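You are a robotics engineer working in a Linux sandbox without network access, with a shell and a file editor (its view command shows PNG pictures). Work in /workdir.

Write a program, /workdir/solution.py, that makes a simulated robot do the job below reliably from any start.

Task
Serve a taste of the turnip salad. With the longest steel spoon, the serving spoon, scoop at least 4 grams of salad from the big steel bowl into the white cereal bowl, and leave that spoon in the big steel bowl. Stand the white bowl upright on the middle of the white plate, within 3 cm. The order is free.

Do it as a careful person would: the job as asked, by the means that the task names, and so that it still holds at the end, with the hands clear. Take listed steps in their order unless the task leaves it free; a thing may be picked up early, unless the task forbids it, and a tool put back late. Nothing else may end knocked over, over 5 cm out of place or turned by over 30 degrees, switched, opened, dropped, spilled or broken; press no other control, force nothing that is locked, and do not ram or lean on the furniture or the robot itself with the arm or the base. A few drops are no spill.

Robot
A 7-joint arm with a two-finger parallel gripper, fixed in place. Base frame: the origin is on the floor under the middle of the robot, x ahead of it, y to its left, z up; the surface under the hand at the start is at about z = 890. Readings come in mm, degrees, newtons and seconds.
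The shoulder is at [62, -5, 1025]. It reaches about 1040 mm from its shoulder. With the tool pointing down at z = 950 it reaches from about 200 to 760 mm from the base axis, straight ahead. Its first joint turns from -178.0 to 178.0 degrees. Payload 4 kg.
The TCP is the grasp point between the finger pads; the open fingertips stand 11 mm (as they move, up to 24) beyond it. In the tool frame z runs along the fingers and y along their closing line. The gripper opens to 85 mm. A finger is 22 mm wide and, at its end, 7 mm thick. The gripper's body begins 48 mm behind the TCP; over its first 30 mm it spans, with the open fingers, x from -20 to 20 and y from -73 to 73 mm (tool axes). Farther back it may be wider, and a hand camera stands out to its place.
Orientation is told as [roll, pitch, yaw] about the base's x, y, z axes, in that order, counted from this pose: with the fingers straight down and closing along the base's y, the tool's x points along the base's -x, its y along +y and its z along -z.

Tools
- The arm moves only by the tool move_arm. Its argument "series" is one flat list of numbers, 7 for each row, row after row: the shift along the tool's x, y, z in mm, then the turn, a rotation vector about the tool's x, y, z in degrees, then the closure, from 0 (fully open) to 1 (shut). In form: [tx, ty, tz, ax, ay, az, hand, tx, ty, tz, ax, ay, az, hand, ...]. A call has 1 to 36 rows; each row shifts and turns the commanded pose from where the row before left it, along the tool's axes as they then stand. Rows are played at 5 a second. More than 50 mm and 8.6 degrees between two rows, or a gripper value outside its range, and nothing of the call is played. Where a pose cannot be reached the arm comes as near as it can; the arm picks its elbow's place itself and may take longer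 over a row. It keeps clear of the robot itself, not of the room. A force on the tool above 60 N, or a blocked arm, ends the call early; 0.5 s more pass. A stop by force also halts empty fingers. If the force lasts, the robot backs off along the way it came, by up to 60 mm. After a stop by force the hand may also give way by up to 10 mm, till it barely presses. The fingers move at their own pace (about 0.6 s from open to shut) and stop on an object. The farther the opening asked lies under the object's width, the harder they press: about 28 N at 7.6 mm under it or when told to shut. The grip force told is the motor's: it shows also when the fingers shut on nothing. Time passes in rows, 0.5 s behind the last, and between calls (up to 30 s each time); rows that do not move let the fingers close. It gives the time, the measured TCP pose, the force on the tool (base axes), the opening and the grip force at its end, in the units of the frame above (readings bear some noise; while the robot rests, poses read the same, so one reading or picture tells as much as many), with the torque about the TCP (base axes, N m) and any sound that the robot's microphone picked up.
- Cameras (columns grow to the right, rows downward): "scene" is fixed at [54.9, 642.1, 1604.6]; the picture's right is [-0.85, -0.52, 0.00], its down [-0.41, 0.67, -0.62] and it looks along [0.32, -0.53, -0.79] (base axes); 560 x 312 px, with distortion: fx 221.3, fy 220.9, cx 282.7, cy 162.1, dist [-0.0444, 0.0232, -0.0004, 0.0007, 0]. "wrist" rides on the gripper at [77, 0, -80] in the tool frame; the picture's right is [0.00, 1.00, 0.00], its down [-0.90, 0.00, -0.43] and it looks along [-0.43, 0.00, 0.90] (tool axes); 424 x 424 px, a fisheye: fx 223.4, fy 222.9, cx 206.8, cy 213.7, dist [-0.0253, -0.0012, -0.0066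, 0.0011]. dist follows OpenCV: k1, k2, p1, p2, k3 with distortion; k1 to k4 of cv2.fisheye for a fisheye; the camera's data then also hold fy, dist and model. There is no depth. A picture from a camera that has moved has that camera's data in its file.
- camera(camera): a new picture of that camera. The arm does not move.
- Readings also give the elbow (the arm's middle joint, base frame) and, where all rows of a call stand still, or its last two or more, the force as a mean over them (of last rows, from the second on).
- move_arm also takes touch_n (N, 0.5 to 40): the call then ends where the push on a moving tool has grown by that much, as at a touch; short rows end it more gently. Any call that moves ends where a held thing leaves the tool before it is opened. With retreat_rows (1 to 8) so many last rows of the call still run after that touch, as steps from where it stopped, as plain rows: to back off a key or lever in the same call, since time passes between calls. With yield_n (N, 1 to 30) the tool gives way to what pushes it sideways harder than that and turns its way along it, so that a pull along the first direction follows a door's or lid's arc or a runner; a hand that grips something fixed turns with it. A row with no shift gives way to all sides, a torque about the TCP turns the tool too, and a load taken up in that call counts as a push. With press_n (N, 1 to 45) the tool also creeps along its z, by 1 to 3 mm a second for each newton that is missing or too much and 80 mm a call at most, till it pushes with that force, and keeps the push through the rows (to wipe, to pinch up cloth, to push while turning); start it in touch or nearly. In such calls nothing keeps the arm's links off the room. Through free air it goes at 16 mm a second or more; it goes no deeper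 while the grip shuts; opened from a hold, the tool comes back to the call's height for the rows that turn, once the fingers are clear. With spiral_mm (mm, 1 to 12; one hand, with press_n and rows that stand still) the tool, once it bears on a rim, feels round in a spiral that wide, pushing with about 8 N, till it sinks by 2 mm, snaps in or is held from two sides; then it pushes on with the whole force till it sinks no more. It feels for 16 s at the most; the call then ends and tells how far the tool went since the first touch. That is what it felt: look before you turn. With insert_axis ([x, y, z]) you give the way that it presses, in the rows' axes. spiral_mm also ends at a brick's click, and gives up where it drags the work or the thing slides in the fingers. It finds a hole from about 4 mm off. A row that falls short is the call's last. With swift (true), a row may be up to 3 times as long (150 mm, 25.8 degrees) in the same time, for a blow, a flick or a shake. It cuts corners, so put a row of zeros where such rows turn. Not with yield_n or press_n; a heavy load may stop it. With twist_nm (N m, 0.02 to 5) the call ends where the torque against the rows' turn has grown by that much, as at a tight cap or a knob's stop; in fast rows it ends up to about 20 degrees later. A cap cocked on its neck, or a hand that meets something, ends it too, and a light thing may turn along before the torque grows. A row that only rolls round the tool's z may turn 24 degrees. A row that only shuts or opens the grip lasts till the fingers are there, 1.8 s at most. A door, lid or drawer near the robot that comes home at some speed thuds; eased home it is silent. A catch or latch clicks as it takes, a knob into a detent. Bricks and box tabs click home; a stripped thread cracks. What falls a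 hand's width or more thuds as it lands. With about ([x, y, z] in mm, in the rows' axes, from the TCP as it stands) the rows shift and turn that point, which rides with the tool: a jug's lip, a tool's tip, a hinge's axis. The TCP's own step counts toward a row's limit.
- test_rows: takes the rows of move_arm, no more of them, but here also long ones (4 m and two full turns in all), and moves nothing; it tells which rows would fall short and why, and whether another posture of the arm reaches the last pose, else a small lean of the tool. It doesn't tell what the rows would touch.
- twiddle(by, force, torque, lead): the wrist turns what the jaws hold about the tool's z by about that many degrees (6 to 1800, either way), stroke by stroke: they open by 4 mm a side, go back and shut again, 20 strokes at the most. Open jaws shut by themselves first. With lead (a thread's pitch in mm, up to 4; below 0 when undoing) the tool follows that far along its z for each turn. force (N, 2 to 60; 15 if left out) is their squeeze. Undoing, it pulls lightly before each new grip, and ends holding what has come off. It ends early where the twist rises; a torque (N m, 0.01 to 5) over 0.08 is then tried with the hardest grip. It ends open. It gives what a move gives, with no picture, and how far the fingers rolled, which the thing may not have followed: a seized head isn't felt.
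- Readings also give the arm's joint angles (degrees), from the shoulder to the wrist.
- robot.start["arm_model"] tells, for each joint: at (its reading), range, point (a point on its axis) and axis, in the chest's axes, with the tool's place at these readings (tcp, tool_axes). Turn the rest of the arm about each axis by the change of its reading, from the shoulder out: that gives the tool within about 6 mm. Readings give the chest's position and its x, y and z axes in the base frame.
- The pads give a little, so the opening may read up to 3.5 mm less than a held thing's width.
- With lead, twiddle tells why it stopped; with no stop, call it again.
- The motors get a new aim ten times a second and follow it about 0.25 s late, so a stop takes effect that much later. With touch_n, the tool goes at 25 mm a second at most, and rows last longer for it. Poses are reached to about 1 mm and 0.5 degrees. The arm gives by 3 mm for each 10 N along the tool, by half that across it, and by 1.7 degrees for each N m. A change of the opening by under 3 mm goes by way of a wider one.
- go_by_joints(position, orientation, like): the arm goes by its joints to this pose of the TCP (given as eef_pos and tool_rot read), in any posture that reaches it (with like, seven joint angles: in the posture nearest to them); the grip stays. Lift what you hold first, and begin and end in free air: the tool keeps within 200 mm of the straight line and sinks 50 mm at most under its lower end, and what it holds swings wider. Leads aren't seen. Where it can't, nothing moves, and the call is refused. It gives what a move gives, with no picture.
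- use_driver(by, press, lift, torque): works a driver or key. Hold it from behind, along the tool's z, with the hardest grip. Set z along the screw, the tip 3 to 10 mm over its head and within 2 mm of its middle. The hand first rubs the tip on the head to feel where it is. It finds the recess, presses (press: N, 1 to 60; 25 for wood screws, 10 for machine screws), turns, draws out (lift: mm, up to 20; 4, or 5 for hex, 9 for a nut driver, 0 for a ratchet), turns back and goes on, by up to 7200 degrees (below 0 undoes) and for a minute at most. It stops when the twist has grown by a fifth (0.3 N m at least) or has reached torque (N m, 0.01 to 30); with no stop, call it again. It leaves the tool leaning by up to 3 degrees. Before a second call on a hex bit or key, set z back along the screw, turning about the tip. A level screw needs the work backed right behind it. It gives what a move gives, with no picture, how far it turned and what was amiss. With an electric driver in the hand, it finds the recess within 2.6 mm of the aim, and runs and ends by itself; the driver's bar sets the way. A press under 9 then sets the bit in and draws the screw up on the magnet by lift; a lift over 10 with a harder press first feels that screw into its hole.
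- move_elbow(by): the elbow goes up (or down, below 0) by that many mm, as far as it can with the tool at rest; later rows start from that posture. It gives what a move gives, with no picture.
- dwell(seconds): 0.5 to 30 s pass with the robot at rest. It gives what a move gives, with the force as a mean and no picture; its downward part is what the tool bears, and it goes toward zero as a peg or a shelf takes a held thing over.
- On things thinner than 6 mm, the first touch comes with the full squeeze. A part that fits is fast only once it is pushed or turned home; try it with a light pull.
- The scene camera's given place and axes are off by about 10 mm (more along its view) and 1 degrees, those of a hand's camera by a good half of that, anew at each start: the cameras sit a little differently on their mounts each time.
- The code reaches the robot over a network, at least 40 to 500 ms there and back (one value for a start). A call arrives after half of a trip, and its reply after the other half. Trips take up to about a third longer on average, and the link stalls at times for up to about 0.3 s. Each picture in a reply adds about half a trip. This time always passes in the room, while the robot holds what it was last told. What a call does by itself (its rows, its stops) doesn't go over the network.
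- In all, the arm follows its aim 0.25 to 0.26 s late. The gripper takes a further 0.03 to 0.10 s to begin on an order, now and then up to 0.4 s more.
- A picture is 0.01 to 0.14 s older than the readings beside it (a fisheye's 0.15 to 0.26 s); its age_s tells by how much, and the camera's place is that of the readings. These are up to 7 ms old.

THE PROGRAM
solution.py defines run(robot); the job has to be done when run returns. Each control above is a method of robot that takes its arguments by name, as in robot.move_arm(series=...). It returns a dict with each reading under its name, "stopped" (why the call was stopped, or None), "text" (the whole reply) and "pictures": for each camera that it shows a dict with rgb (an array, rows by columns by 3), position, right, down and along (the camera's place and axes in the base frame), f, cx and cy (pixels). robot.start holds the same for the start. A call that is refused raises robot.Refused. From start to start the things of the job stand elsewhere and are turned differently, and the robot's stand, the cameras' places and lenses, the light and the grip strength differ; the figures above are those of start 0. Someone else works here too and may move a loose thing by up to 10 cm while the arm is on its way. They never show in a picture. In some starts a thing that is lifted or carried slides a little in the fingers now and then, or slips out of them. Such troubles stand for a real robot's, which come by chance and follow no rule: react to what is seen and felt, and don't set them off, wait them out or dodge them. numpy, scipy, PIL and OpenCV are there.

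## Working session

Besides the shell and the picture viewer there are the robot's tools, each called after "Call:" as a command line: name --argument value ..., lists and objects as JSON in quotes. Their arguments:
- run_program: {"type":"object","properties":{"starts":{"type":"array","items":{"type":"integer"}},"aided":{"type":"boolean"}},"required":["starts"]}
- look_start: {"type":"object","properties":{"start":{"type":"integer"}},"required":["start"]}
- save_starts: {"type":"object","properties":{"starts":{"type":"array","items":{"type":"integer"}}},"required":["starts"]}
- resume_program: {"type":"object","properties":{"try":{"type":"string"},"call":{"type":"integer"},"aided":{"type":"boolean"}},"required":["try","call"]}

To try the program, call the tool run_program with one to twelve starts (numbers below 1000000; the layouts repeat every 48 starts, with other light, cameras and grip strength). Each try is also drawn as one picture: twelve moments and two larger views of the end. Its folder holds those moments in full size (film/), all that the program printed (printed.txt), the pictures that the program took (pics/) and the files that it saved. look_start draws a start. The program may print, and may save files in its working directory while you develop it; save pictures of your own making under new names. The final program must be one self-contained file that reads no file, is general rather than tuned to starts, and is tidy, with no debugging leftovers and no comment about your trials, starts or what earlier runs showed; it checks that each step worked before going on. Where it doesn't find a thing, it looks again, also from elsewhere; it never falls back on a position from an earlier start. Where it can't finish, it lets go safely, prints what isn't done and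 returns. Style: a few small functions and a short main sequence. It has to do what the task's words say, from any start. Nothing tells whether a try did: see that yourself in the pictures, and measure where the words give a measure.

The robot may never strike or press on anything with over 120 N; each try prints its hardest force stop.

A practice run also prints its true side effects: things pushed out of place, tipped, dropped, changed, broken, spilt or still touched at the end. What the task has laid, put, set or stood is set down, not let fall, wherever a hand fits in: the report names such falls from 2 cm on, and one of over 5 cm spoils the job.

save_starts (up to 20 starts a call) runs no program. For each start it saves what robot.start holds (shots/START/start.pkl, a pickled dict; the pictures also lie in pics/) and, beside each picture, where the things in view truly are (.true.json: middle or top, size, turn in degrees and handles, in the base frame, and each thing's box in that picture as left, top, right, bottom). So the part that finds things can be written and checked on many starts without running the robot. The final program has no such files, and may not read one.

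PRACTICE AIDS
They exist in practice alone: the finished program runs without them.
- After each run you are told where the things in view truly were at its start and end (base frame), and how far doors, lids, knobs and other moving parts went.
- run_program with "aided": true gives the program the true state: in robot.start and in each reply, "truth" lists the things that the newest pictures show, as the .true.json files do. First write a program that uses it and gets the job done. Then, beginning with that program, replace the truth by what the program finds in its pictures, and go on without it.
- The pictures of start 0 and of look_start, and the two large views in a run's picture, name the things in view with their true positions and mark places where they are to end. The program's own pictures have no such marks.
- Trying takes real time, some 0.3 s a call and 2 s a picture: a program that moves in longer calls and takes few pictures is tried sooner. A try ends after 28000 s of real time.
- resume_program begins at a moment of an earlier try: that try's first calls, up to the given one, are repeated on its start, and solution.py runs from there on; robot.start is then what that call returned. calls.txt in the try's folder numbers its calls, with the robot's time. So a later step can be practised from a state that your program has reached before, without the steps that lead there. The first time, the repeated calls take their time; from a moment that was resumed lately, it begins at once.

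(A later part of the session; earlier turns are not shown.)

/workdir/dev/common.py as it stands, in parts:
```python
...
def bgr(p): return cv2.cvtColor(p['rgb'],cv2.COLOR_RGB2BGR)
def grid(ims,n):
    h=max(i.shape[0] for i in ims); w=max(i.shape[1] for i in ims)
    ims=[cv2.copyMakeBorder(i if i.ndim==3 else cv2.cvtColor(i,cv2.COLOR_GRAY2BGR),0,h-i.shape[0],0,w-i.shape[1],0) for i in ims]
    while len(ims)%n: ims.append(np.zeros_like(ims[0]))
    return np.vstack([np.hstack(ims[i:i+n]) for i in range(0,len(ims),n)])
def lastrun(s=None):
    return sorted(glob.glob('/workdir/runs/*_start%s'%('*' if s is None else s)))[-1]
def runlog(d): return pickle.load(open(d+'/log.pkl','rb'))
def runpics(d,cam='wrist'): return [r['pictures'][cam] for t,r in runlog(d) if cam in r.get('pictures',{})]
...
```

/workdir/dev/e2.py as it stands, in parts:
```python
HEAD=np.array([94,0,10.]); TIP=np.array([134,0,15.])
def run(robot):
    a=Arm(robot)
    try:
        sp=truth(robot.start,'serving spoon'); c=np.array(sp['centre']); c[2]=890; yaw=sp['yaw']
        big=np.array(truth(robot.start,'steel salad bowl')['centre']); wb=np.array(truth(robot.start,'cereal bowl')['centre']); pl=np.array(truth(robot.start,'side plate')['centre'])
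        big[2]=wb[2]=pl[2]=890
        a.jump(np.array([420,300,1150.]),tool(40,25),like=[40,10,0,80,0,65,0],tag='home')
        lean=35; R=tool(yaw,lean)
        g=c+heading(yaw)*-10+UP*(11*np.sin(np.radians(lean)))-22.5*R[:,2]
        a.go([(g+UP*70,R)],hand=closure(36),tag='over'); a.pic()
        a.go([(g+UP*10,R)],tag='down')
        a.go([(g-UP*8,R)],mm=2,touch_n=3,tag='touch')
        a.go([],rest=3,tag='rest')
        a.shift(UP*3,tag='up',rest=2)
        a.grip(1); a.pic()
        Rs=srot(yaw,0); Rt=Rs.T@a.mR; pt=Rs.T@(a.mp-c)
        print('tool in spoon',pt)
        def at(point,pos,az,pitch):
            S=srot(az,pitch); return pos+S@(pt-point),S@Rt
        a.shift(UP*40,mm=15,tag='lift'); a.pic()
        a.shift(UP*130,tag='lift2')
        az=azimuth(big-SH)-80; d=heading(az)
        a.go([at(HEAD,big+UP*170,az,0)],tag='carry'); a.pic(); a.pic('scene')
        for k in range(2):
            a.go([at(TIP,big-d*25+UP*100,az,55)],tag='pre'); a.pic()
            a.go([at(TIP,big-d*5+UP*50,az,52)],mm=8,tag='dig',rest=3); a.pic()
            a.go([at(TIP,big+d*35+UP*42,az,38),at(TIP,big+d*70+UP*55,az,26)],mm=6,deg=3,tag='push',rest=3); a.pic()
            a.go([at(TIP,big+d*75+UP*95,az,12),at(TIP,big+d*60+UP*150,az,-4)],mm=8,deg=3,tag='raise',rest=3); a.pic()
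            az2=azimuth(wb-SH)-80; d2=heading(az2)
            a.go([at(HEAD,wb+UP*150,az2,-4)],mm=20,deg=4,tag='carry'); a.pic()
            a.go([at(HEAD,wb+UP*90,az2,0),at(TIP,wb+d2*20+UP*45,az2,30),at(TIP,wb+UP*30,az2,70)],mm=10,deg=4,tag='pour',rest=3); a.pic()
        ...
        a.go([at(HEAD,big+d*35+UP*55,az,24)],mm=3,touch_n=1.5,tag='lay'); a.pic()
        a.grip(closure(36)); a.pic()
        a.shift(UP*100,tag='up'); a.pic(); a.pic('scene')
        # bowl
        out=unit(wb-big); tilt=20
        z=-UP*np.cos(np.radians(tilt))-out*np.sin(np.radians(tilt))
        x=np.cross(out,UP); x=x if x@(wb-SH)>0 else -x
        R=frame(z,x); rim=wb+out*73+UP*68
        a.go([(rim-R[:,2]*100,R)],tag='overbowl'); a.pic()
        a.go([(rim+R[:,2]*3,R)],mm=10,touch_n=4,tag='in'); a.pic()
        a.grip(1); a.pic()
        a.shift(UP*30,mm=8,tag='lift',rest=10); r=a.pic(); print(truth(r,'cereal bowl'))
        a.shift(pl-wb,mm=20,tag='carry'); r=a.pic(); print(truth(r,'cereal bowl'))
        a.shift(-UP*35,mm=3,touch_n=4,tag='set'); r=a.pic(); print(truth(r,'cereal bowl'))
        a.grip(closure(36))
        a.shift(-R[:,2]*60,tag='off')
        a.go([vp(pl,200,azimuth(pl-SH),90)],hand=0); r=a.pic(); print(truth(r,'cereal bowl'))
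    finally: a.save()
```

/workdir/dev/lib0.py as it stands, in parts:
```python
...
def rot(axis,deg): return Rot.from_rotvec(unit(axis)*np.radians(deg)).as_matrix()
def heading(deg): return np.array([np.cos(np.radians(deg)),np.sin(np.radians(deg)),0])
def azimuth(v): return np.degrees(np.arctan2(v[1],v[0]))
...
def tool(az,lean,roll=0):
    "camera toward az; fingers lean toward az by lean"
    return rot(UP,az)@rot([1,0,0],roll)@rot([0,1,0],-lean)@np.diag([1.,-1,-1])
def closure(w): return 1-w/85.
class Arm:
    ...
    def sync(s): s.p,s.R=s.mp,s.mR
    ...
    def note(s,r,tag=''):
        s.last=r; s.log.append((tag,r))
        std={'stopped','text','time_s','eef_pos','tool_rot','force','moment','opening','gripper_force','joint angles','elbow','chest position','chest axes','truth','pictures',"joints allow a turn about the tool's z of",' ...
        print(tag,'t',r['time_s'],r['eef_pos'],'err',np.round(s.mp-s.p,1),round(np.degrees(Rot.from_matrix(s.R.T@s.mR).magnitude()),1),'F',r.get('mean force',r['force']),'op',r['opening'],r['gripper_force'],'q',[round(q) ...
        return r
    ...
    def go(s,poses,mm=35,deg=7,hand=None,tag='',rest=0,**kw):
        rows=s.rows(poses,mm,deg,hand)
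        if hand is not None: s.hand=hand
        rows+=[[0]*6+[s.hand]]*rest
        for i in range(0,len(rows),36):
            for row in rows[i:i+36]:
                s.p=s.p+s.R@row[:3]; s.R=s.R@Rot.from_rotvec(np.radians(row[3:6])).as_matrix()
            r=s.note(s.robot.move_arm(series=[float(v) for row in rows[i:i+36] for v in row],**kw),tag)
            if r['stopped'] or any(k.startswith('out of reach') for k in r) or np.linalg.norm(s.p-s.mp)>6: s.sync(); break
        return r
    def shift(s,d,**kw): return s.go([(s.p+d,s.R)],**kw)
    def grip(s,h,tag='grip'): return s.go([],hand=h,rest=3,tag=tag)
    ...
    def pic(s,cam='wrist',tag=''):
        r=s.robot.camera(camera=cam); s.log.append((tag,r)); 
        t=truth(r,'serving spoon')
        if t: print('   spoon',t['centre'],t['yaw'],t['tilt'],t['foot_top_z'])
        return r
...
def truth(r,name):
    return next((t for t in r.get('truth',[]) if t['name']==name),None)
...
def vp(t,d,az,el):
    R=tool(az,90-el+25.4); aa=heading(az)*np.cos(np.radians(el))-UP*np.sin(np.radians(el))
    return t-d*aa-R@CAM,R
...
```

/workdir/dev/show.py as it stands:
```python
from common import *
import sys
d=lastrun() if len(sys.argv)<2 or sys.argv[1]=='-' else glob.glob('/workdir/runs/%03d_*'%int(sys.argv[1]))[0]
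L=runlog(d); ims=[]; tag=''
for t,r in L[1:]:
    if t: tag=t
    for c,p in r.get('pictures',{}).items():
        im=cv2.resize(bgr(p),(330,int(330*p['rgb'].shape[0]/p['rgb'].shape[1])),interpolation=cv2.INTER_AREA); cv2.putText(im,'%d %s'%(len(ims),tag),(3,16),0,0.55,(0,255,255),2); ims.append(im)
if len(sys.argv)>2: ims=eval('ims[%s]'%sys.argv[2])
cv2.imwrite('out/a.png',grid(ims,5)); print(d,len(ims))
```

```bash
cd /workdir/dev; head -60 ../runs/006*/printed.txt | cut -c1-330; python3 show.py - 0:20
```

```text
home t 7.5 [419.8, 299.7, 1149.9] err [-0.2 -0.3 -0.1] 0.3 F [-0.1, -0.5, 0.4] op 85.3 0.0 q [42, 3, 3, 89, -1, 63, 1]  
over t 9.9 [673.6, 358.7, 985.9] err [0.4 1.4 1.2] 0.5 F [0.5, -0.2, 1.3] op 36.8 0.0 q [9, 59, -26, 36, -12, 79, 78]  
   spoon [670.0, 380.0, 901.0] 98.0 0 [890.0, 912.0]
down t 11.0 [672.8, 358.5, 923.8] err [-0.4  1.2 -0.9] 0.4 F [-0.6, -0.2, 0.3] op 36.8 0.3 q [7, 61, -27, 44, -12, 71, 82]  
touch t 13.1 [673.2, 357.2, 915.0] err [ 0.  -0.1  8.3] 0.3 F [-0.5, -0.5, 0.7] op 36.4 0.1 q [7, 61, -27, 45, -12, 70, 82] stopped in row 8: the force on the tool changed by as much as was asked; the commanded pose now lies on the row's line, as far along as the tool got {'stopped in row 8': "the force on the tool changed by as
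rest t 14.3 [673.3, 357.5, 915.0] err [0.1 0.3 0. ] 0.1 F [-0.05, 0.04, 0.11] op 36.4 0.1 q [7, 61, -27, 45, -12, 70, 82]  
up t 15.5 [673.4, 357.6, 917.0] err [ 0.2  0.4 -1. ] 0.1 F [-0.1, 0.42, 0.3] op 36.7 0.0 q [7, 61, -27, 44, -12, 70, 82]  
grip t 17.0 [673.5, 357.7, 917.5] err [ 0.3  0.5 -0.5] 0.1 F [0.02, 0.47, 0.69] op 8.3 25.4 q [7, 61, -27, 45, -12, 70, 82]  
   spoon [673.0, 339.0, 903.0] 100.0 29 [880.0, 926.0]
tool in spoon [-22.57008379  -0.36237809  27.5       ]
lift t 18.3 [672.7, 356.7, 956.8] err [-0.5 -0.5 -1.2] 0.3 F [0.1, -0.6, -1.1] op 8.3 25.6 q [8, 59, -26, 41, -12, 75, 80]  
   spoon [673.0, 338.0, 943.0] 100.0 29 [919.0, 966.0]
lift2 t 20.2 [674.5, 357.2, 1086.6] err [ 1.3  0.  -1.4] 0.4 F [0.2, 0.3, -0.2] op 8.3 25.9 q [16, 64, -25, 2, -11, 105, 69]  
carry t 21.0 [673.9, 356.9, 1087.2] err [320.1 263.2   9.7] 179.0 F [-0.3, -0.1, -1.4] op 8.3 25.7 q [15, 64, -25, 3, -11, 104, 70]  {'out of reach, approached as far as the arm can': 'row 1 (row 1: joint 4 at its end (1 is at the shoulder); short by 14.0 mm and 7.0 degrees)'}
   spoon [674.0, 338.0, 1073.0] 100.0 29 [1049.0, 1097.0]
   spoon [674.0, 338.0, 1073.0] 100.0 29 [1049.0, 1097.0]
pre t 26.9 [373.5, 99.8, 1121.6] err [18.3 18.  -3.8] 11.7 F [0.0, 0.2, -0.8] op 8.3 25.9 q [-31, 69, -143, 92, 50, 118, 175]  {'out of reach, approached as far as the arm can': 'row 25 (row 25: joint 6, 7 at its end (1 is at the shoulder); short by 11.0 mm and 5.0 degrees)'}
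   spoon [378.0, 122.0, 1128.0] -97.0 58 [1006.0, 1249.0]
dig t 28.0 [370.5, 97.0, 1115.0] err [13.7 28.1 43.9] 10.7 F [-0.1, -0.1, -0.7] op 8.3 26.2 q [-31, 70, -144, 94, 50, 117, 176]  {'out of reach, approached as far as the arm can': 'row 2 (row 2: joint 6, 7 at its end (1 is at the shoulder); short by 7.0 mm and 2.0 degrees)'}
   spoon [375.0, 119.0, 1121.0] -94.0 58 [999.0, 1243.0]
push t 29.0 [368.3, 95.1, 1109.6] err [ 8.4 52.4 84.7] 29.5 F [0.5, -0.4, -1.4] op 8.3 25.8 q [-31, 70, -143, 95, 50, 117, 176]  {'out of reach, approached as far as the arm can': 'row 2 (row 2: joint 6, 7 at its end (1 is at the shoulder); short by 6.0 mm and 2.0 degrees)'}
   spoon [372.0, 117.0, 1115.0] -93.0 58 [994.0, 1237.0]
raise t 29.9 [366.6, 94.4, 1106.6] err [10.5 20.1 65.1] 57.5 F [-0.5, 0.3, -0.7] op 8.3 26.1 q [-31, 70, -143, 96, 50, 118, 175]  {'out of reach, approached as far as the arm can': 'row 1 (row 1: joint 6, 7 at its end (1 is at the shoulder); short by 4.0 mm and 2.0 degrees)'}
   spoon [371.0, 117.0, 1112.0] -93.0 57 [992.0, 1232.0]
carry t 33.1 [255.8, 203.5, 1071.5] err [ 72.6 -72.5  22.2] 32.3 F [0.9, -0.4, -0.5] op 8.2 25.8 q [6, 49, -120, 105, 47, 118, 175]  {'out of reach, approached as far as the arm can': 'row 13 (row 13: joint 6, 7 at its end (1 is at the shoulder); short by 11.0 mm and 4.0 degrees)'}
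   spoon [248.0, 224.0, 1064.0] -54.0 43 [998.0, 1130.0]
pour t 38.0 [185.9, 271.9, 1018.5] err [-58.9  39.9 -52.9] 43.9 F [-0.6, -0.3, -0.4] op 8.2 26.2 q [26, 63, -123, 108, 52, 118, 175]  {'out of reach, approached as far as the arm can': 'row 21 (row 21: joint 6, 7 at its end (1 is at the shoulder); short by 5.0 mm and 4.0 degrees)'}
   spoon [169.0, 287.0, 1013.0] -33.0 42 [934.0, 1093.0]
out t 38.8 [185.2, 270.9, 1022.0] err [ -9.3   3.  -89.3] 6.1 F [-0.2, 0.8, -1.3] op 8.2 25.4 q [26, 63, -123, 108, 51, 118, 175]  {'out of reach, approached as far as the arm can': 'row 1 (row 1: joint 6, 7 at its end (1 is at the shoulder); short by 28.0 mm and 2.0 degrees)'}
   spoon [168.0, 287.0, 1017.0] -33.0 42 [938.0, 1096.0]
back t 40.1 [226.7, 222.6, 1043.1] err [-128.6  141.8  -68.2] 35.4 F [-0.4, 0.5, -0.7] op 8.2 26.4 q [13, 58, -124, 107, 47, 118, 175]  {'out of reach, approached as far as the arm can': 'row 3 (row 3: joint 6, 7 at its end (1 is at the shoulder); short by 34.0 mm and 6.0 degrees)'}
   spoon [214.0, 241.0, 1037.0] -45.0 41 [961.0, 1113.0]
pre t 41.1 [255.6, 189.2, 1063.0] err [-99.6 107.4 -62.4] 35.1 F [0.6, 0.1, -1.5] op 8.2 25.8 q [0, 60, -132, 108, 46, 118, 175]  {'out of reach, approached as far as the arm can': 'row 2 (row 2: joint 6, 7 at its end (1 is at the shoulder); short by 11.0 mm and 2.0 degrees)'}
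   spoon [246.0, 210.0, 1060.0] -52.0 46 [970.0, 1150.0]
dig t 43.4 [288.3, 147.4, 1064.6] err [-68.5  78.5  -6.5] 21.3 F [-1.4, 3.3, -0.1] op 3.8 21.8 q [-13, 65, -140, 109, 47, 118, 175]  {'out of reach, approached as far as the arm can': 'row 8 (row 8: joint 6, 7 at its end (1 is at the shoulder); short by 9.0 mm and 1.0 degrees)'}
   spoon [287.0, 163.0, 1075.0] -56.0 96 [952.0, 1197.0]
push t 44.8 [296.5, 134.0, 1059.5] err [-63.4  91.3  34.6] 19.8 F [-1.3, 3.1, -1.3] op 3.8 22.6 q [-16, 66, -140, 109, 47, 117, 175]  {'out of reach, approached as far as the arm can': 'row 4 (row 4: joint 6, 7 at its end (1 is at the shoulder); short by 7.0 mm and 1.0 degrees)'}
   spoon [296.0, 150.0, 1070.0] -59.0 96 [947.0, 1192.0]
raise t 45.9 [299.0, 129.4, 1056.2] err [-57.1  55.1  14.7] 43.7 F [-1.1, 2.8, -1.9] op 3.8 22.1 q [-17, 65, -138, 110, 47, 117, 175]  {'out of reach, approached as far as the arm can': 'row 2 (row 2: joint 6, 7 at its end (1 is at the shoulder); short by 9.0 mm and 2.0 degrees)'}
   spoon [299.0, 145.0, 1066.0] -61.0 95 [944.0, 1188.0]
carry t 48.6 [226.7, 217.8, 1050.5] err [ 43.5 -58.2   1.2] 20.7 F [0.5, 0.0, -1.4] op 3.8 21.8 q [18, 49, -112, 108, 46, 118, 175]  {'out of reach, approached as far as the arm can': 'row 9 (row 9: joint 6, 7 at its end (1 is at the shoulder); short by 6.0 mm and 2.0 degrees)'}
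   spoon [220.0, 235.0, 1054.0] -42.0 95 [971.0, 1137.0]
pour t 51.6 [185.0, 274.0, 1003.3] err [-59.8  42.  -68.1] 62.7 F [1.7, -0.2, 0.0] op 3.8 21.8 q [38, 55, -102, 107, 51, 118, 175]  {'out of reach, approached as far as the arm can': 'row 12 (row 12: joint 6, 7 at its end (1 is at the shoulder); short by 6.0 mm and 4.0 degrees)'}
   spoon [174.0, 289.0, 1005.0] -31.0 92 [931.0, 1079.0]
out t 52.5 [184.5, 272.9, 1005.5] err [ -10.     5.  -105.8] 12.3 F [1.2, -0.6, 0.6] op 3.8 21.8 q [37, 54, -103, 107, 51, 118, 175]  {'out of reach, approached as far as the arm can': 'row 1 (row 1: joint 6, 7 at its end (1 is at the shoulder); short by 25.0 mm and 3.0 degrees)'}
   spoon [174.0, 288.0, 1007.0] -31.0 92 [932.0, 1082.0]
back t 53.7 [235.5, 216.1, 1035.2] err [-119.8  135.3  -76.1] 34.2 F [0.7, -0.3, -0.7] op 3.8 21.8 q [18, 51, -111, 108, 47, 118, 175]  {'out of reach, approached as far as the arm can': 'row 3 (row 3: joint 6, 7 at its end (1 is at the shoulder); short by 25.0 mm and 4.0 degrees)'}
   spoon [229.0, 233.0, 1038.0] -44.0 94 [955.0, 1121.0]
lay0 t 55.0 [280.2, 149.8, 1040.1] err [-79.8 107.9 -13.3] 21.9 F [-0.1, 0.2, -1.0] op 3.8 22.2 q [-2, 53, -119, 111, 46, 118, 175]  {'out of reach, approached as far as the arm can': 'row 3 (row 3: joint 6, 7 at its end (1 is at the shoulder); short by 12.0 mm and 2.0 degrees)'}
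lay t 56.0 [280.3, 148.6, 1039.1] err [-62.3  83.3  23.8] 16.3 F [0.7, -0.2, -0.9] op 3.8 22.0 q [-3, 53, -119, 111, 46, 117, 175] stopped in row 3: the force on the tool changed by as much as was asked; the commanded pose now lies on the row's line, as far along as the tool got {'stopped in row 3': "the force on the tool change
   spoon [278.0, 166.0, 1044.0] -57.0 95 [952.0, 1136.0]
grip t 57.5 [280.3, 148.7, 1039.2] err [0.  0.1 0.1] 0.0 F [-0.16, -0.12, -0.2] op 36.3 0.0 q [-3, 53, -119, 111, 46, 117, 175]  
   spoon [212.0, 111.0, 896.0] -24.0 9 [873.0, 918.0]
up t 58.3 [278.7, 148.5, 1045.5] err [ -1.6  -0.1 -93.6] 0.0 F [-0.3, 0.0, 0.1] op 36.3 0.0 q [-3, 53, -119, 110, 45, 118, 175]  {'out of reach, approached as far as the arm can': 'row 1 (row 1: joint 6, 7 at its end (1 is at the shoulder); short by 27.0 mm and 0.0 degrees)'}
   spoon [212.0, 111.0, 896.0] -24.0 9 [873.0, 918.0]
   spoon [212.0, 111.0, 896.0] -24.0 9 [873.0, 918.0]
overbowl t 59.3 [278.1, 149.3, 1045.5] err [  37.8 -158.7   -6.5] 85.4 F [-0.5, -0.2, 0.2] op 36.3 0.1 q [-2, 53, -119, 110, 45, 118, 175]  {'out of reach, approached as far as the arm can': 'row 1 (row 1: joint 6, 7 at its end (1 is at the shoulder); short by 12.0 mm and 6.0 degrees)'}
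   spoon [212.0, 111.0, 896.0] -24.0 9 [873.0, 918.0]
in t 60.1 [276.1, 151.4, 1043.0] err [  23.1 -123.7   87.8] 84.7 F [0.8, -0.6, -0.4] op 36.3 0.0 q [-2, 53, -119, 110, 45, 117, 175]  {'out of reach, approached as far as the arm can': 'row 1 (row 1: joint 6, 7 at its end (1 is at the shoulder); short by 7.0 mm and 5.0 degrees)'}
   spoon [212.0, 111.0, 896.0] -24.0 9 [873.0, 918.0]
/workdir/runs/006_start34 20
```

View /workdir/dev/out/a.png

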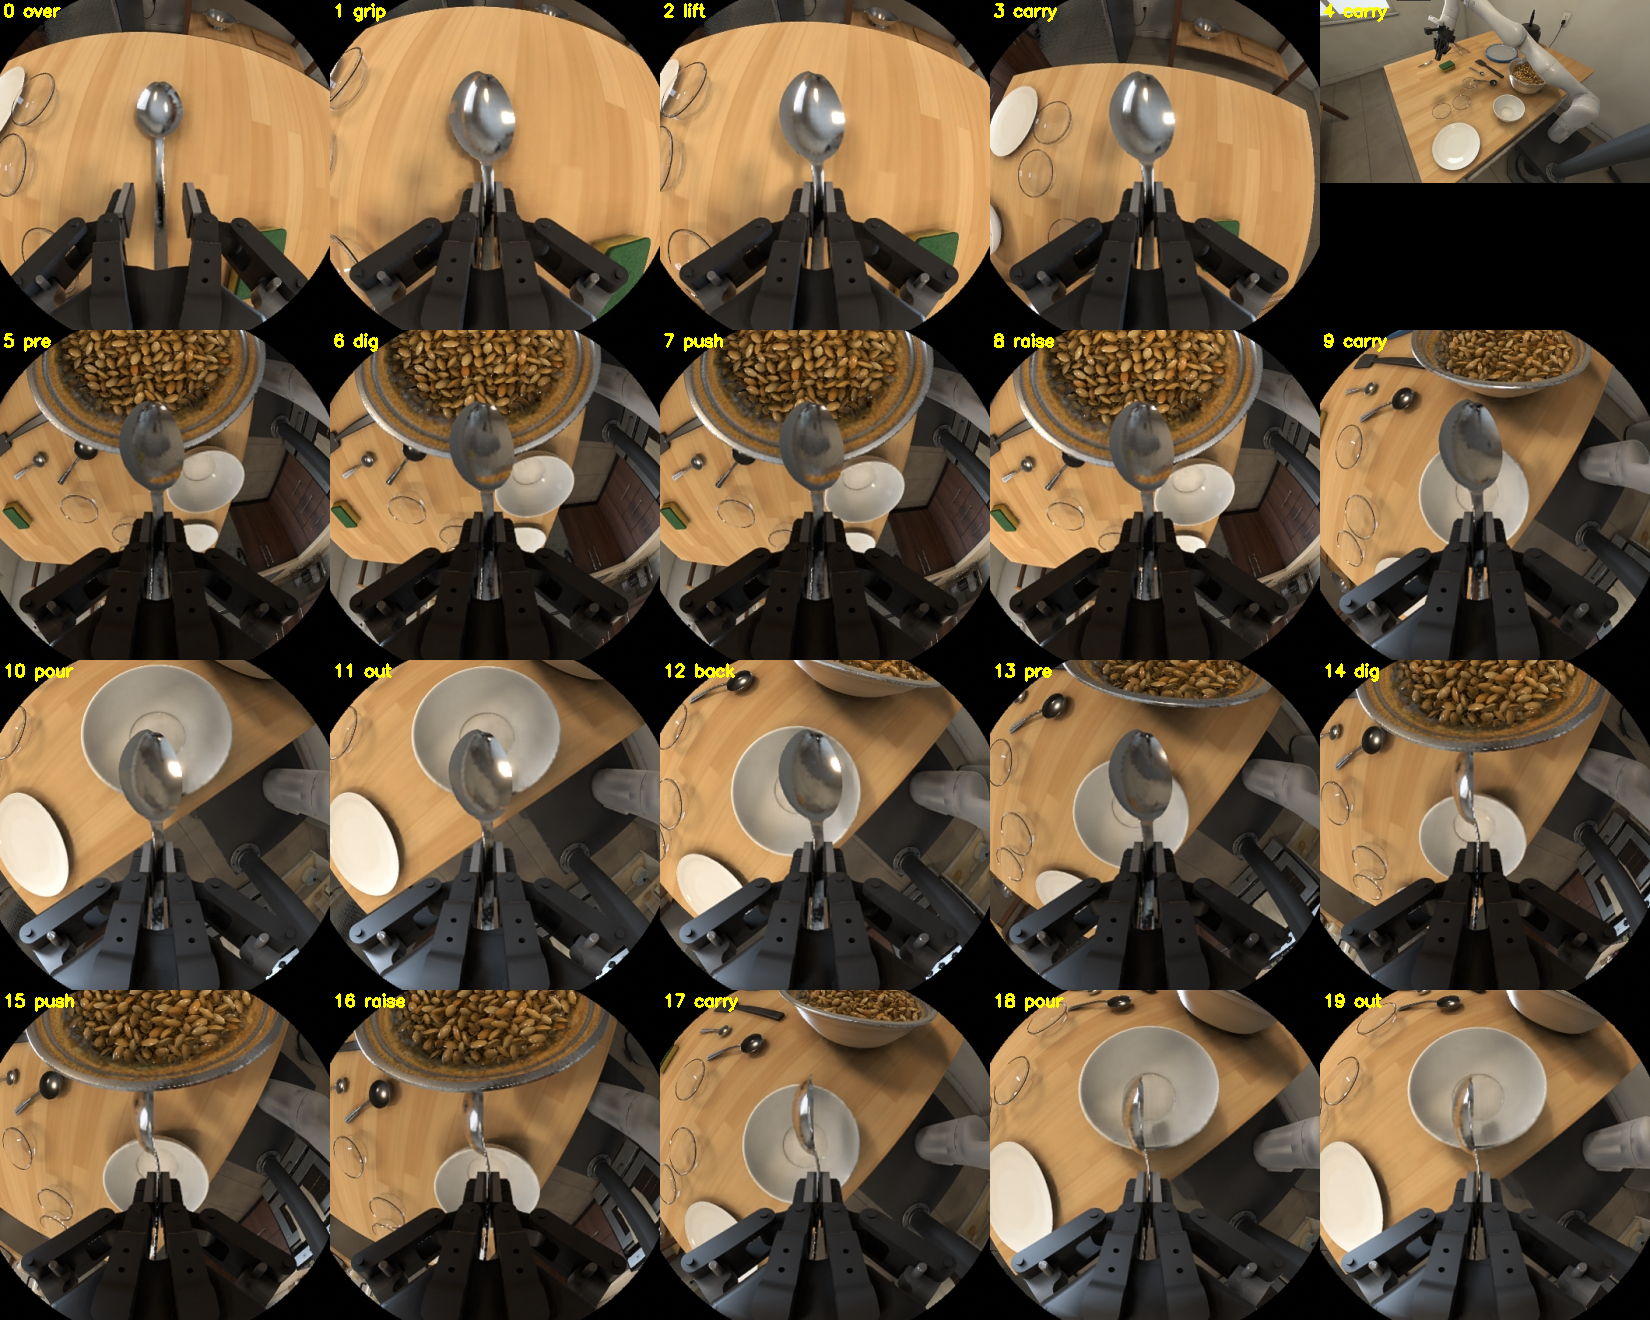

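```bash
cd /workdir/dev; python3 -c "
from common import *
from lib0 import *
L=runlog(lastrun())
for t,r in L[:12]:
    s=truth(r,'serving spoon'); print(t,r.get('time_s'),s)
print(L[5][1]['text']); print(L[8][1]['text'])
P=runpics(lastrun())
cv2.imwrite('out/a.png',grid([cv2.resize(bgr(p)[60:360,110:310],None,fx=2.5,fy=2.5,interpolation=cv2.INTER_CUBIC) for p in (P[1],P[2],P[-18])],3))
"
```

```text
start 0.0 {'name': 'serving spoon', 'centre': [670.0, 380.0, 901.0], 'size': [268.0, 57.0, 21.0], 'yaw': 98.0, 'tilt': 0, 'foot_top_z': [890.0, 912.0], 'handles': [[675.0, 343.0, 900.0]]}
home 7.5 {'name': 'serving spoon', 'centre': [670.0, 380.0, 901.0], 'size': [268.0, 57.0, 21.0], 'yaw': 98.0, 'tilt': 0, 'foot_top_z': [890.0, 912.0], 'handles': [[675.0, 343.0, 900.0]]}
over 9.9 {'name': 'serving spoon', 'centre': [670.0, 380.0, 901.0], 'size': [268.0, 57.0, 21.0], 'yaw': 98.0, 'tilt': 0, 'foot_top_z': [890.0, 912.0], 'handles': [[675.0, 343.0, 900.0]]}
 None {'name': 'serving spoon', 'centre': [670.0, 380.0, 901.0], 'size': [268.0, 57.0, 21.0], 'yaw': 98.0, 'tilt': 0, 'foot_top_z': [890.0, 912.0], 'handles': [[675.0, 343.0, 900.0]]}
down 11.0 {'name': 'serving spoon', 'centre': [660.0, 349.0, 901.0], 'size': [268.0, 57.0, 21.0], 'yaw': 104.0, 'tilt': 17, 'foot_top_z': [881.0, 921.0], 'handles': [[669.0, 313.0, 901.0]]}
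touch 13.1 {'name': 'serving spoon', 'centre': [670.0, 337.0, 901.0], 'size': [268.0, 57.0, 21.0], 'yaw': 110.0, 'tilt': 3, 'foot_top_z': [888.0, 913.0], 'handles': [[682.0, 302.0, 900.0]]}
rest 14.3 {'name': 'serving spoon', 'centre': [670.0, 337.0, 901.0], 'size': [268.0, 57.0, 21.0], 'yaw': 110.0, 'tilt': 4, 'foot_top_z': [888.0, 913.0], 'handles': [[683.0, 302.0, 900.0]]}
up 15.5 {'name': 'serving spoon', 'centre': [670.0, 337.0, 901.0], 'size': [268.0, 57.0, 21.0], 'yaw': 110.0, 'tilt': 5, 'foot_top_z': [888.0, 914.0], 'handles': [[683.0, 302.0, 900.0]]}
grip 17.0 {'name': 'serving spoon', 'centre': [673.0, 339.0, 903.0], 'size': [268.0, 57.0, 21.0], 'yaw': 100.0, 'tilt': 29, 'foot_top_z': [880.0, 926.0], 'handles': [[680.0, 302.0, 903.0]]}
 None {'name': 'serving spoon', 'centre': [673.0, 339.0, 903.0], 'size': [268.0, 57.0, 21.0], 'yaw': 100.0, 'tilt': 29, 'foot_top_z': [880.0, 926.0], 'handles': [[680.0, 302.0, 903.0]]}
lift 18.3 {'name': 'serving spoon', 'centre': [673.0, 338.0, 942.0], 'size': [268.0, 57.0, 21.0], 'yaw': 100.0, 'tilt': 29, 'foot_top_z': [919.0, 966.0], 'handles': [[679.0, 301.0, 942.0]]}
 None {'name': 'serving spoon', 'centre': [673.0, 338.0, 943.0], 'size': [268.0, 57.0, 21.0], 'yaw': 100.0, 'tilt': 29, 'foot_top_z': [919.0, 966.0], 'handles': [[679.0, 301.0, 942.0]]}
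time_s: 13.1
eef_pos: [673.2, 357.2, 915.0]
tool_rot: [0.0, 35.2, -81.8]
force: [-0.5, -0.5, 0.7]
moment: [0.01, 0.02, 0.01]
opening: 36.4
gripper_force: 0.1
joint angles: [7.2, 61.1, -26.6, 44.7, -12.1, 70.0, 82.4]
elbow: [420.8, 42.7, 1233.2]
joints allow a turn about the tool's z of: [270.0, -110.0]
chest position: [0.1, 0.0, 1025.0]
chest axes: [[1.0, 0.0, 0.0], [0.0, 1.0, 0.0], [0.0, 0.0, 1.0]]
stopped in row 8: the force on the tool changed by as much as was asked; the commanded pose now lies on the row's line, as far along as the tool got
time_s: 17.0
eef_pos: [673.5, 357.7, 917.5]
tool_rot: [0.1, 35.2, -81.7]
force: [1.0, 0.4, 1.5]
mean force: [0.02, 0.47, 0.69]
moment: [0.08, -0.06, -0.05]
opening: 8.3
gripper_force: 25.4
joint angles: [7.3, 60.9, -26.6, 44.6, -12.1, 70.1, 82.3]
elbow: [423.7, 39.8, 1232.7]
joints allow a turn about the tool's z of: [270.0, -110.0]
chest position: [0.1, 0.0, 1025.0]
chest axes: [[1.0, 0.0, 0.0], [0.0, 1.0, 0.0], [0.0, 0.0, 1.0]]
```

View /workdir/dev/out/a.png

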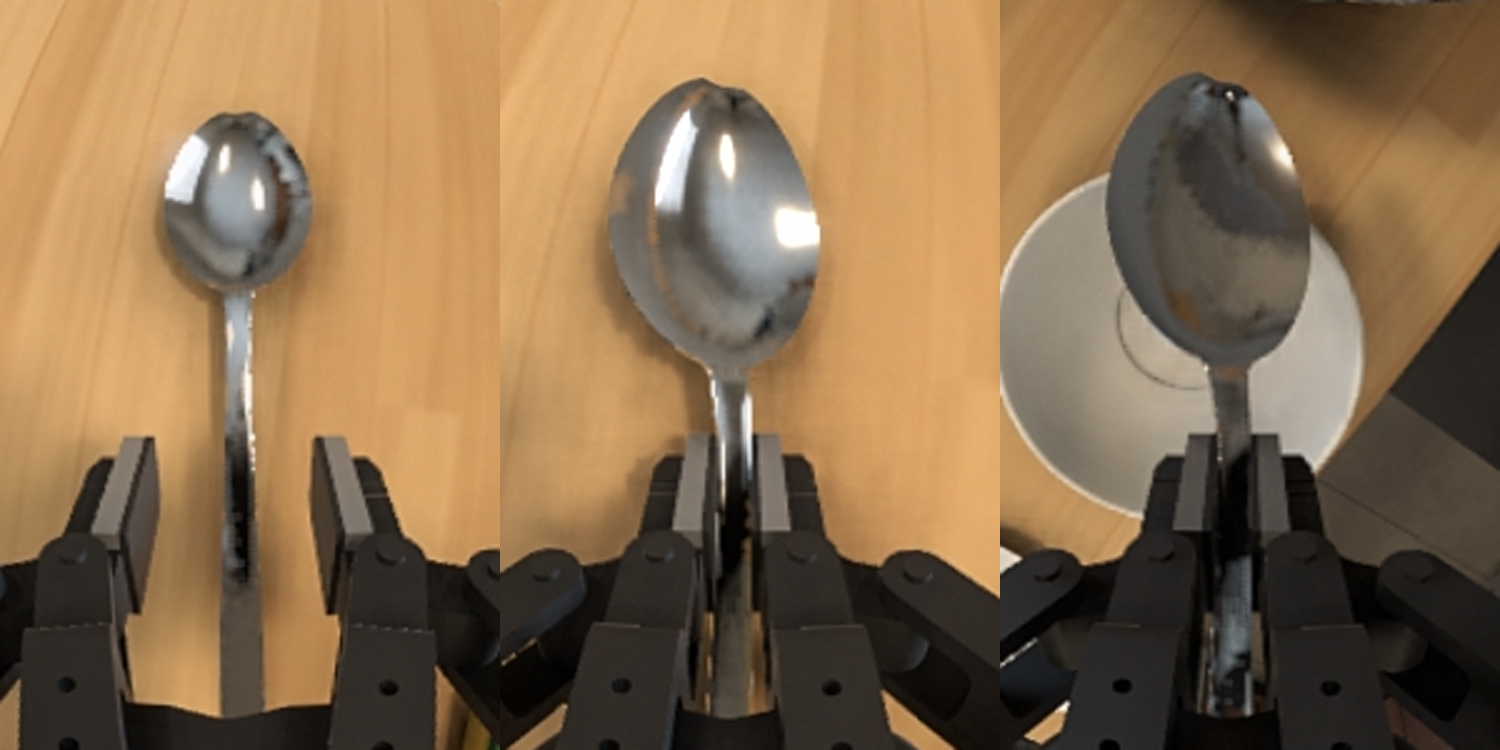

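```bash
cd /workdir/dev; python3 - <<'E'
s=open('lib0.py').read()
s=s.replace("    def shift(s,d,**kw)","""    def travel(s,p1,R1,**kw):
        a,b=polar(s.p,s.R),polar(p1,R1)
        n=max(2,int(np.ceil(max(np.linalg.norm(p1-s.p)/kw.get('mm',35)*1.25,np.abs(b-a)[3:].max()/kw.get('deg',7)*1.3,abs(b[0]+b[3]-a[0]-a[3])/kw.get('deg',7)*1.3))))
        out=[]
        for t in np.linspace(0,1,n+1)[1:]:
            az,r,z,yaw,roll,lean=a+(b-a)*t
            R=tool(az+yaw,lean,roll); p=SH*[1,1,0]+r*heading(az)+z*UP
            while t<1 and np.linalg.norm(p-309.5*R[:,2]-SH)>722: p=p-2*heading(az)
            out.append((p,R))
        return s.go(out,**kw)
    def shift(s,d,**kw)""")
s+='''
def polar(p,R):
    az=azimuth(p-SH)
    yaw,roll,pitch=Rot.from_matrix(rot(UP,-az)@R@np.diag([1.,-1,-1])).as_euler('ZXY',degrees=True)
    return np.array([az,np.hypot(*(p-SH)[:2]),p[2],yaw,roll,-pitch])
'''
s=s.replace("r['stopped'] or '',{k:v for k,v in r.items() if k not in std} or '')","(r['stopped'] or '')[:50],{k[:12]:v for k,v in r.items() if k not in std and not k.startswith('stopped')} or '')")
s=s.replace("if r['stopped'] or any(k.startswith('out of reach') for k in r) or np.linalg.norm(s.p-s.mp)>6: s.sync(); break","if any(k.startswith('out of reach') for k in r): raise RuntimeError('reach')\n            if r['stopped'] or np.linalg.norm(s.p-s.mp)>6: s.sync(); break")
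open('lib0.py','w').write(s)
s=open('e2.py').read()
s=s.replace("""        lean=35; R=tool(yaw,lean)
        g=c+heading(yaw)*-10+UP*(11*np.sin(np.radians(lean)))-22.5*R[:,2]
        a.go([(g+UP*70,R)],hand=closure(36),tag='over'); a.pic()
        a.go([(g+UP*10,R)],tag='down')
""","""        for k in range(3):
            sp=truth(a.last,'serving spoon'); c=np.array(sp['centre']); c[2]=890; yaw=sp['yaw']
            lean=35; R=tool(yaw,lean)
            g=c+heading(yaw)*-10+UP*(11*np.sin(np.radians(lean)))-22.5*R[:,2]
            a.travel(g+UP*70,R,hand=closure(36),tag='over')
            a.go([(g+UP*30,R)],tag='down',rest=5); a.pic()
            if np.linalg.norm(np.array(truth(a.last,'serving spoon')['centre'])[:2]-c[:2])<3: break
        a.go([(g+UP*6,R)],tag='down')
""")
s=s.replace("        a.shift(UP*130,tag='lift2')\n","        a.shift(UP*120-heading(35)*60,tag='lift2')\n")
s=s.replace("a.go([at(HEAD,big+UP*170,az,0)],tag='carry')","a.travel(*at(HEAD,big+UP*170,az,0),tag='carry')")
s=s.replace("a.go([(rim-R[:,2]*100,R)],tag='overbowl')","a.travel(*(rim-R[:,2]*130,R),tag='overbowl')")
s=s.replace("a.go([vp(pl,200,azimuth(pl-SH),90)],hand=0)","a.travel(*vp(pl,260,azimuth(pl-SH),90),hand=0)")
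open('e2.py','w').write(s)
E
cat lib0.py e2.py > ../solution.py
```

```text
(no output)
```

Call:
run_program --starts '[28]' --aided true

```text
start 28: the program crashed; ended at 152 s after 73 calls; force stops 0; side effects: side plate was pushed out of place; picture: runs/007_start28/film.png
truly, at the start (base frame, mm): serving spoon middle [670.0, 380.0, 901.0], turned 98.0 degrees; steel salad bowl middle [368.0, -22.0, 953.0], turned 90.0 degrees; cereal bowl middle [320.0, 220.0, 924.0], turned 90.0 degrees; side plate middle [258.0, 495.0, 900.0], turned 88.0 degrees; small glass prep bowl middle [453.0, 370.0, 913.0], turned 90.0 degrees; small glass prep bowl middle [464.0, 473.0, 913.0], turned 130.0 degrees
truly, at the end (base frame, mm): serving spoon middle [362.0, 38.0, 988.0], turned -84.0 degrees; steel salad bowl middle [368.0, -22.0, 953.0], turned 90.0 degrees; cereal bowl middle [258.0, 479.0, 924.0], turned 92.0 degrees; side plate middle [220.0, 624.0, 900.0], turned 92.0 degrees; small glass prep bowl middle [464.0, 473.0, 913.0], turned 130.0 degrees; small glass prep bowl middle [453.0, 370.0, 913.0], turned 90.0 degrees; small glass prep bowl middle [549.0, 261.0, 913.0], turned 170.0 degrees
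-84.0 31 [910.0, 1068.0]
in t 131.1 [305.7, 291.0, 954.5] err [-0.3  0.4 -0.7] 0.1 F [-0.2, 0.3, 0.2] op 36.4 0.0 q [62, 26, 3, 94, 12, 75, -53]  
   spoon [362.0, 39.0, 989.0] -84.0 31 [910.0, 1068.0]
grip t 134.4 [306.1, 290.1, 954.7] err [ 0.1 -0.5 -0.5] 0.5 F [-0.08, 0.1, -0.01] op 10.2 35.8 q [62, 25, 3, 95, 12, 75, -53]  
   spoon [362.0, 38.0, 989.0] -84.0 31 [909.0, 1068.0]
lift t 139.6 [305.9, 291.3, 986.1] err [-0.1  0.7  0.9] 0.1 F [0.15, -0.3, -2.15] op 3.5 32.2 q [62, 24, 3, 91, 12, 80, -52]  
   spoon [362.0, 38.0, 988.0] -84.0 31 [909.0, 1068.0]
{'name': 'cereal bowl', 'centre': [318.0, 218.0, 928.0], 'size': [150.0, 148.0, 68.0], 'yaw': 91.0, 'tilt': 6, 'foot_top_z': [884.0, 971.0]}
carry t 144.3 [242.4, 561.1, 985.0] err [-1.6 -4.5 -0.2] 0.6 F [-0.3, -2.2, -0.2] op 3.5 31.9 q [78, 62, 10, 18, 1, 118, -60]  
   spoon [362.0, 38.0, 988.0] -84.0 31 [909.0, 1068.0]
{'name': 'cereal bowl', 'centre': [256.0, 486.0, 930.0], 'size': [150.0, 148.0, 68.0], 'yaw': 91.0, 'tilt': 2, 'foot_top_z': [893.0, 968.0]}
set t 147.4 [242.8, 564.1, 974.9] err [-1.2 -1.5 24.7] 0.3 F [1.0, -2.5, -0.8] op 3.2 31.9 q [78, 63, 10, 17, 1, 117, -60] stopped in row 6: the force on the tool changed by 
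   spoon [362.0, 38.0, 988.0] -84.0 31 [909.0, 1068.0]
{'name': 'cereal bowl', 'centre': [257.0, 486.0, 926.0], 'size': [150.0, 148.0, 68.0], 'yaw': 91.0, 'tilt': 2, 'foot_top_z': [890.0, 962.0]}
grip t 150.7 [242.8, 564.1, 974.1] err [ 0.   0.  -0.8] 0.0 F [0.0, -0.18, 0.24] op 35.9 0.0 q [78, 63, 10, 17, 1, 117, -60]  
off t 151.9 [243.1, 564.1, 975.3] err [  4.3 -20.1 -56. ] 0.0 F [0.8, -1.2, -0.1] op 35.9 0.1 q [78, 63, 10, 17, 1, 117, -60]  {'out of reach': 'row 1 (row 1: joint 6 at its end (1 is at the shoulder); short by 30.0 mm and 0.0 degrees)'}
Traceback (most recent call last):
  File "solution.py", line 138, in run
    a.shift(-R[:,2]*60,tag='off')
    ~~~~~~~^^^^^^^^^^^^^^^^^^^^^^
  File "solution.py", line 61, in shift
    def shift(s,d,**kw): return s.go([(s.p+d,s.R)],**kw)
                                ~~~~^^^^^^^^^^^^^^^^^^^^
  File "solution.py", line 48, in go
    if any(k.startswith('out of reach') for k in r): raise RuntimeError('reach')
                                                     ^^^^^^^^^^^^^^^^^^^^^^^^^^^
RuntimeError: reach
```

```bash
cd /workdir/dev; head -72 ../runs/007*/printed.txt | cut -c1-190; python3 show.py - 
```

```text
home t 6.7 [420.2, 300.2, 1149.9] err [ 0.2  0.2 -0.1] 0.3 F [-0.1, 0.1, -0.1] op 85.1 0.0 q [46, 3, 7, 90, 0, 62, 1]  
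over t 10.3 [673.3, 357.7, 985.3] err [0.1 0.4 0.6] 0.2 F [0.3, 1.4, 0.7] op 36.4 0.0 q [14, 56, -7, 38, -29, 81, 84]  
down t 12.6 [672.5, 357.7, 945.6] err [-0.7  0.4  0.9] 0.3 F [0.16, -0.14, -0.45] op 36.4 0.0 q [14, 57, -5, 43, -31, 76, 88]  
   spoon [670.0, 438.0, 901.0] 97.0 3 [889.0, 913.0]
over t 14.8 [672.4, 415.4, 985.1] err [-0.4  0.1  0.4] 0.3 F [0.8, -0.6, -0.3] op 36.4 0.0 q [20, 60, -4, 30, -30, 82, 77]  
down t 17.2 [673.3, 414.5, 945.9] err [ 0.5 -0.8  1.2] 0.1 F [-0.17, -0.14, -0.32] op 36.4 0.0 q [19, 60, -5, 36, -30, 76, 81]  
   spoon [670.0, 438.0, 901.0] 97.0 3 [889.0, 913.0]
down t 19.2 [673.3, 414.3, 921.9] err [ 0.5 -1.   1.2] 0.1 F [0.3, -0.7, -1.5] op 36.4 0.0 q [19, 61, -5, 38, -30, 73, 83]  
touch t 21.4 [672.2, 415.0, 915.2] err [-0.6 -0.3  8.5] 0.1 F [-0.2, -0.5, 0.4] op 36.4 0.1 q [19, 61, -6, 40, -30, 72, 83] stopped in row 6: the force on the tool changed by 
rest t 22.9 [672.3, 415.1, 915.2] err [0.1 0.1 0. ] 0.0 F [-0.11, -0.23, 0.1] op 36.4 0.0 q [19, 61, -6, 40, -30, 72, 83]  
up t 24.4 [672.1, 415.4, 917.8] err [-0.1  0.4 -0.4] 0.0 F [-0.2, 0.02, 0.21] op 36.4 0.1 q [19, 61, -6, 39, -30, 72, 83]  
grip t 26.2 [672.1, 415.4, 917.8] err [-0.1  0.4 -0.4] 0.0 F [-0.13, -0.12, -0.07] op 11.8 36.1 q [19, 61, -6, 39, -30, 72, 83]  
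   spoon [669.0, 438.0, 901.0] 97.0 2 [889.0, 912.0]
tool in spoon [-22.68746865   0.66990024  27.8       ]
lift t 28.6 [672.8, 415.3, 958.1] err [ 0.6  0.3 -0.1] 0.1 F [-0.1, -0.3, -1.1] op 11.8 35.8 q [19, 60, -5, 34, -30, 78, 80]  
   spoon [670.0, 438.0, 942.0] 97.0 2 [930.0, 954.0]
lift2 t 31.1 [624.1, 379.6, 1077.4] err [ 1.  -1.  -0.8] 0.1 F [-0.4, -0.2, 0.2] op 11.8 35.4 q [17, 47, -7, 40, -29, 85, 76]  
carry t 38.9 [356.0, 94.3, 1076.8] err [ 1.2  0.4 -1. ] 0.3 F [-0.5, 0.5, -0.5] op 11.8 35.3 q [78, 14, 43, 98, 21, 89, -122]  
   spoon [359.0, 72.0, 1059.0] -83.0 2 [1046.0, 1073.0]
   spoon [359.0, 72.0, 1059.0] -83.0 2 [1046.0, 1073.0]
pre t 42.9 [357.8, 80.9, 1124.2] err [ 1.5 -0.8 -1.5] 0.4 F [0.2, -0.4, -0.7] op 11.8 36.2 q [59, -3, 61, 97, -17, 88, -80]  
   spoon [358.0, 83.0, 1095.0] -83.0 58 [975.0, 1215.0]
dig t 46.5 [359.1, 68.2, 1069.1] err [ 1.3 -0.6 -2.3] 0.3 F [-0.18, 0.07, -0.52] op 11.8 35.9 q [57, -1, 62, 105, -16, 79, -75]  
   spoon [359.0, 69.0, 1040.0] -83.0 55 [923.0, 1157.0]
push t 50.8 [362.2, 42.7, 1023.3] err [ 1.3 -0.1 -1.9] 0.3 F [-0.51, 0.72, -1.02] op 11.8 35.7 q [64, 2, 50, 110, 8, 70, -100]  
   spoon [364.0, 31.0, 996.0] -83.0 33 [913.0, 1078.0]
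raise t 55.2 [357.9, 73.8, 1040.0] err [ 0.8 -0.8 -1.8] 0.2 F [0.1, -0.05, -1.17] op 11.8 35.8 q [81, 18, 48, 105, 22, 81, -122]  
   spoon [361.0, 50.0, 1021.0] -83.0 5 [999.0, 1044.0]
carry t 59.4 [228.9, 293.3, 1050.1] err [ 0.  -1.1  0.5] 0.5 F [0.1, -0.1, -1.0] op 11.8 35.5 q [98, 18, 15, 97, 27, 88, -129]  
   spoon [248.0, 278.0, 1031.0] -39.0 5 [1009.0, 1053.0]
pour t 66.6 [289.4, 246.5, 1071.2] err [ 1.3 -0.1 -0.4] 0.4 F [0.06, -0.24, -0.65] op 11.8 35.3 q [45, 14, 32, 98, -34, 94, -46]  
   spoon [280.0, 254.0, 1043.0] -38.0 78 [909.0, 1177.0]
out t 69.9 [240.6, 284.8, 1111.5] err [ 0.8 -0.8 -0.1] 0.4 F [-0.5, 0.0, -1.8] op 11.8 35.7 q [80, 5, 11, 91, 13, 88, -109]  
   spoon [252.0, 276.0, 1084.0] -39.0 29 [1009.0, 1159.0]
back t 73.6 [358.6, 80.7, 1110.7] err [ 2.2 -0.2 -0.9] 0.3 F [-1.1, 0.1, -1.5] op 11.8 36.0 q [56, 2, 29, 95, 13, 89, -112]  
   spoon [360.0, 67.0, 1084.0] -83.0 29 [1010.0, 1158.0]
pre t 76.4 [357.4, 81.1, 1124.5] err [ 1.1 -0.6 -1.2] 0.2 F [0.3, 1.1, -2.0] op 11.8 36.0 q [41, -2, 45, 97, -19, 88, -78]  
   spoon [357.0, 85.0, 1094.0] -84.0 64 [969.0, 1219.0]
dig t 80.1 [359.2, 68.0, 1069.4] err [ 1.4 -0.8 -2. ] 0.3 F [0.4, -0.36, 0.08] op 11.8 36.2 q [40, 0, 45, 105, -17, 80, -74]  
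   spoon [359.0, 71.0, 1039.0] -83.0 61 [916.0, 1162.0]
push t 85.3 [360.9, 41.7, 1023.2] err [-0.  -1.1 -2. ] 0.1 F [0.09, 0.82, -0.67] op 11.8 35.9 q [49, 2, 34, 110, 8, 70, -102]  
   spoon [362.0, 32.0, 993.0] -83.0 39 [899.0, 1087.0]
raise t 89.8 [358.0, 73.2, 1041.1] err [ 0.9 -1.4 -0.7] 0.3 F [0.12, 0.11, -0.99] op 11.8 35.4 q [64, 15, 25, 104, 26, 85, -129]  
   spoon [360.0, 51.0, 1017.0] -83.0 16 [970.0, 1064.0]
carry t 94.2 [227.9, 292.8, 1047.6] err [-1.  -1.6 -2. ] 0.5 F [-0.2, 0.2, -0.4] op 11.8 35.7 q [92, 18, 7, 97, 29, 89, -131]  
   spoon [246.0, 278.0, 1028.0] -39.0 6 [1003.0, 1052.0]
pour t 101.4 [289.2, 244.7, 1070.8] err [ 1.1 -1.9 -0.8] 0.4 F [0.15, -0.31, -0.79] op 11.8 35.8 q [39, 14, 24, 98, -33, 93, -48]  
   spoon [279.0, 253.0, 1043.0] -41.0 79 [909.0, 1177.0]
out t 104.7 [241.0, 284.2, 1110.9] err [ 1.2 -1.4 -0.7] 0.5 F [0.8, 0.5, -0.2] op 11.8 35.9 q [73, 6, 4, 90, 13, 89, -109]  
   spoon [251.0, 276.0, 1083.0] -39.0 30 [1006.0, 1160.0]
back t 108.5 [356.2, 79.7, 1110.8] err [-0.2 -1.2 -0.8] 0.4 F [-0.5, -0.2, -0.4] op 11.6 35.5 q [50, 2, 22, 95, 13, 89, -112]  
   spoon [357.0, 69.0, 1082.0] -83.0 34 [998.0, 1166.0]
lay0 t 110.6 [361.3, 41.5, 1052.4] err [ 0.3 -0.5 -1.3] 0.3 F [0.7, -1.3, -0.7] op 11.6 35.8 q [44, 1, 26, 106, 10, 76, -104]  
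lay t 113.5 [361.6, 41.2, 1030.2] err [ 0.6 -0.8 21.5] 0.4 F [-0.1, 1.1, -0.5] op 11.6 35.4 q [43, 2, 26, 109, 10, 72, -104] stopped in row 10: the force on the tool changed b 
   spoon [362.0, 32.0, 1001.0] -84.0 37 [911.0, 1091.0]
grip t 115.9 [361.6, 41.3, 1030.3] err [0.  0.1 0.1] 0.0 F [-0.08, 0.19, -0.21] op 36.4 0.0 q [43, 2, 26, 109, 10, 72, -104]  
   spoon [362.0, 39.0, 989.0] -84.0 31 [910.0, 1068.0]
up t 118.1 [361.8, 40.7, 1129.9] err [ 0.2 -0.5 -0.3] 0.1 F [0.9, -1.1, -0.3] op 36.4 0.1 q [43, -1, 25, 93, 11, 90, -102]  
   spoon [362.0, 39.0, 989.0] -84.0 31 [910.0, 1068.0]
   spoon [362.0, 39.0, 989.0] -84.0 31 [910.0, 1068.0]
overbowl t 124.1 [297.0, 334.5, 1079.4] err [-0.1 -0.7 -0.8] 0.2 F [-0.1, 0.7, -0.8] op 36.4 0.1 q [65, 25, 3, 72, 11, 99, -51]  
   spoon [362.0, 39.0, 989.0] -84.0 31 [910.0, 1068.0]
in t 131.1 [305.7, 291.0, 954.5] err [-0.3  0.4 -0.7] 0.1 F [-0.2, 0.3, 0.2] op 36.4 0.0 q [62, 26, 3, 94, 12, 75, -53]  
   spoon [362.0, 39.0, 989.0] -84.0 31 [910.0, 1068.0]
grip t 134.4 [306.1, 290.1, 954.7] err [ 0.1 -0.5 -0.5] 0.5 F [-0.08, 0.1, -0.01] op 10.2 35.8 q [62, 25, 3, 95, 12, 75, -53]  
   spoon [362.0, 38.0, 989.0] -84.0 31 [909.0, 1068.0]
lift t 139.6 [305.9, 291.3, 986.1] err [-0.1  0.7  0.9] 0.1 F [0.15, -0.3, -2.15] op 3.5 32.2 q [62, 24, 3, 91, 12, 80, -52]  
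   spoon [362.0, 38.0, 988.0] -84.0 31 [909.0, 1068.0]
{'name': 'cereal bowl', 'centre': [318.0, 218.0, 928.0], 'size': [150.0, 148.0, 68.0], 'yaw': 91.0, 'tilt': 6, 'foot_top_z': [884.0, 971.0]}
carry t 144.3 [242.4, 561.1, 985.0] err [-1.6 -4.5 -0.2] 0.6 F [-0.3, -2.2, -0.2] op 3.5 31.9 q [78, 62, 10, 18, 1, 118, -60]  
   spoon [362.0, 38.0, 988.0] -84.0 31 [909.0, 1068.0]
{'name': 'cereal bowl', 'centre': [256.0, 486.0, 930.0], 'size': [150.0, 148.0, 68.0], 'yaw': 91.0, 'tilt': 2, 'foot_top_z': [893.0, 968.0]}
/workdir/runs/007_start28 32
```

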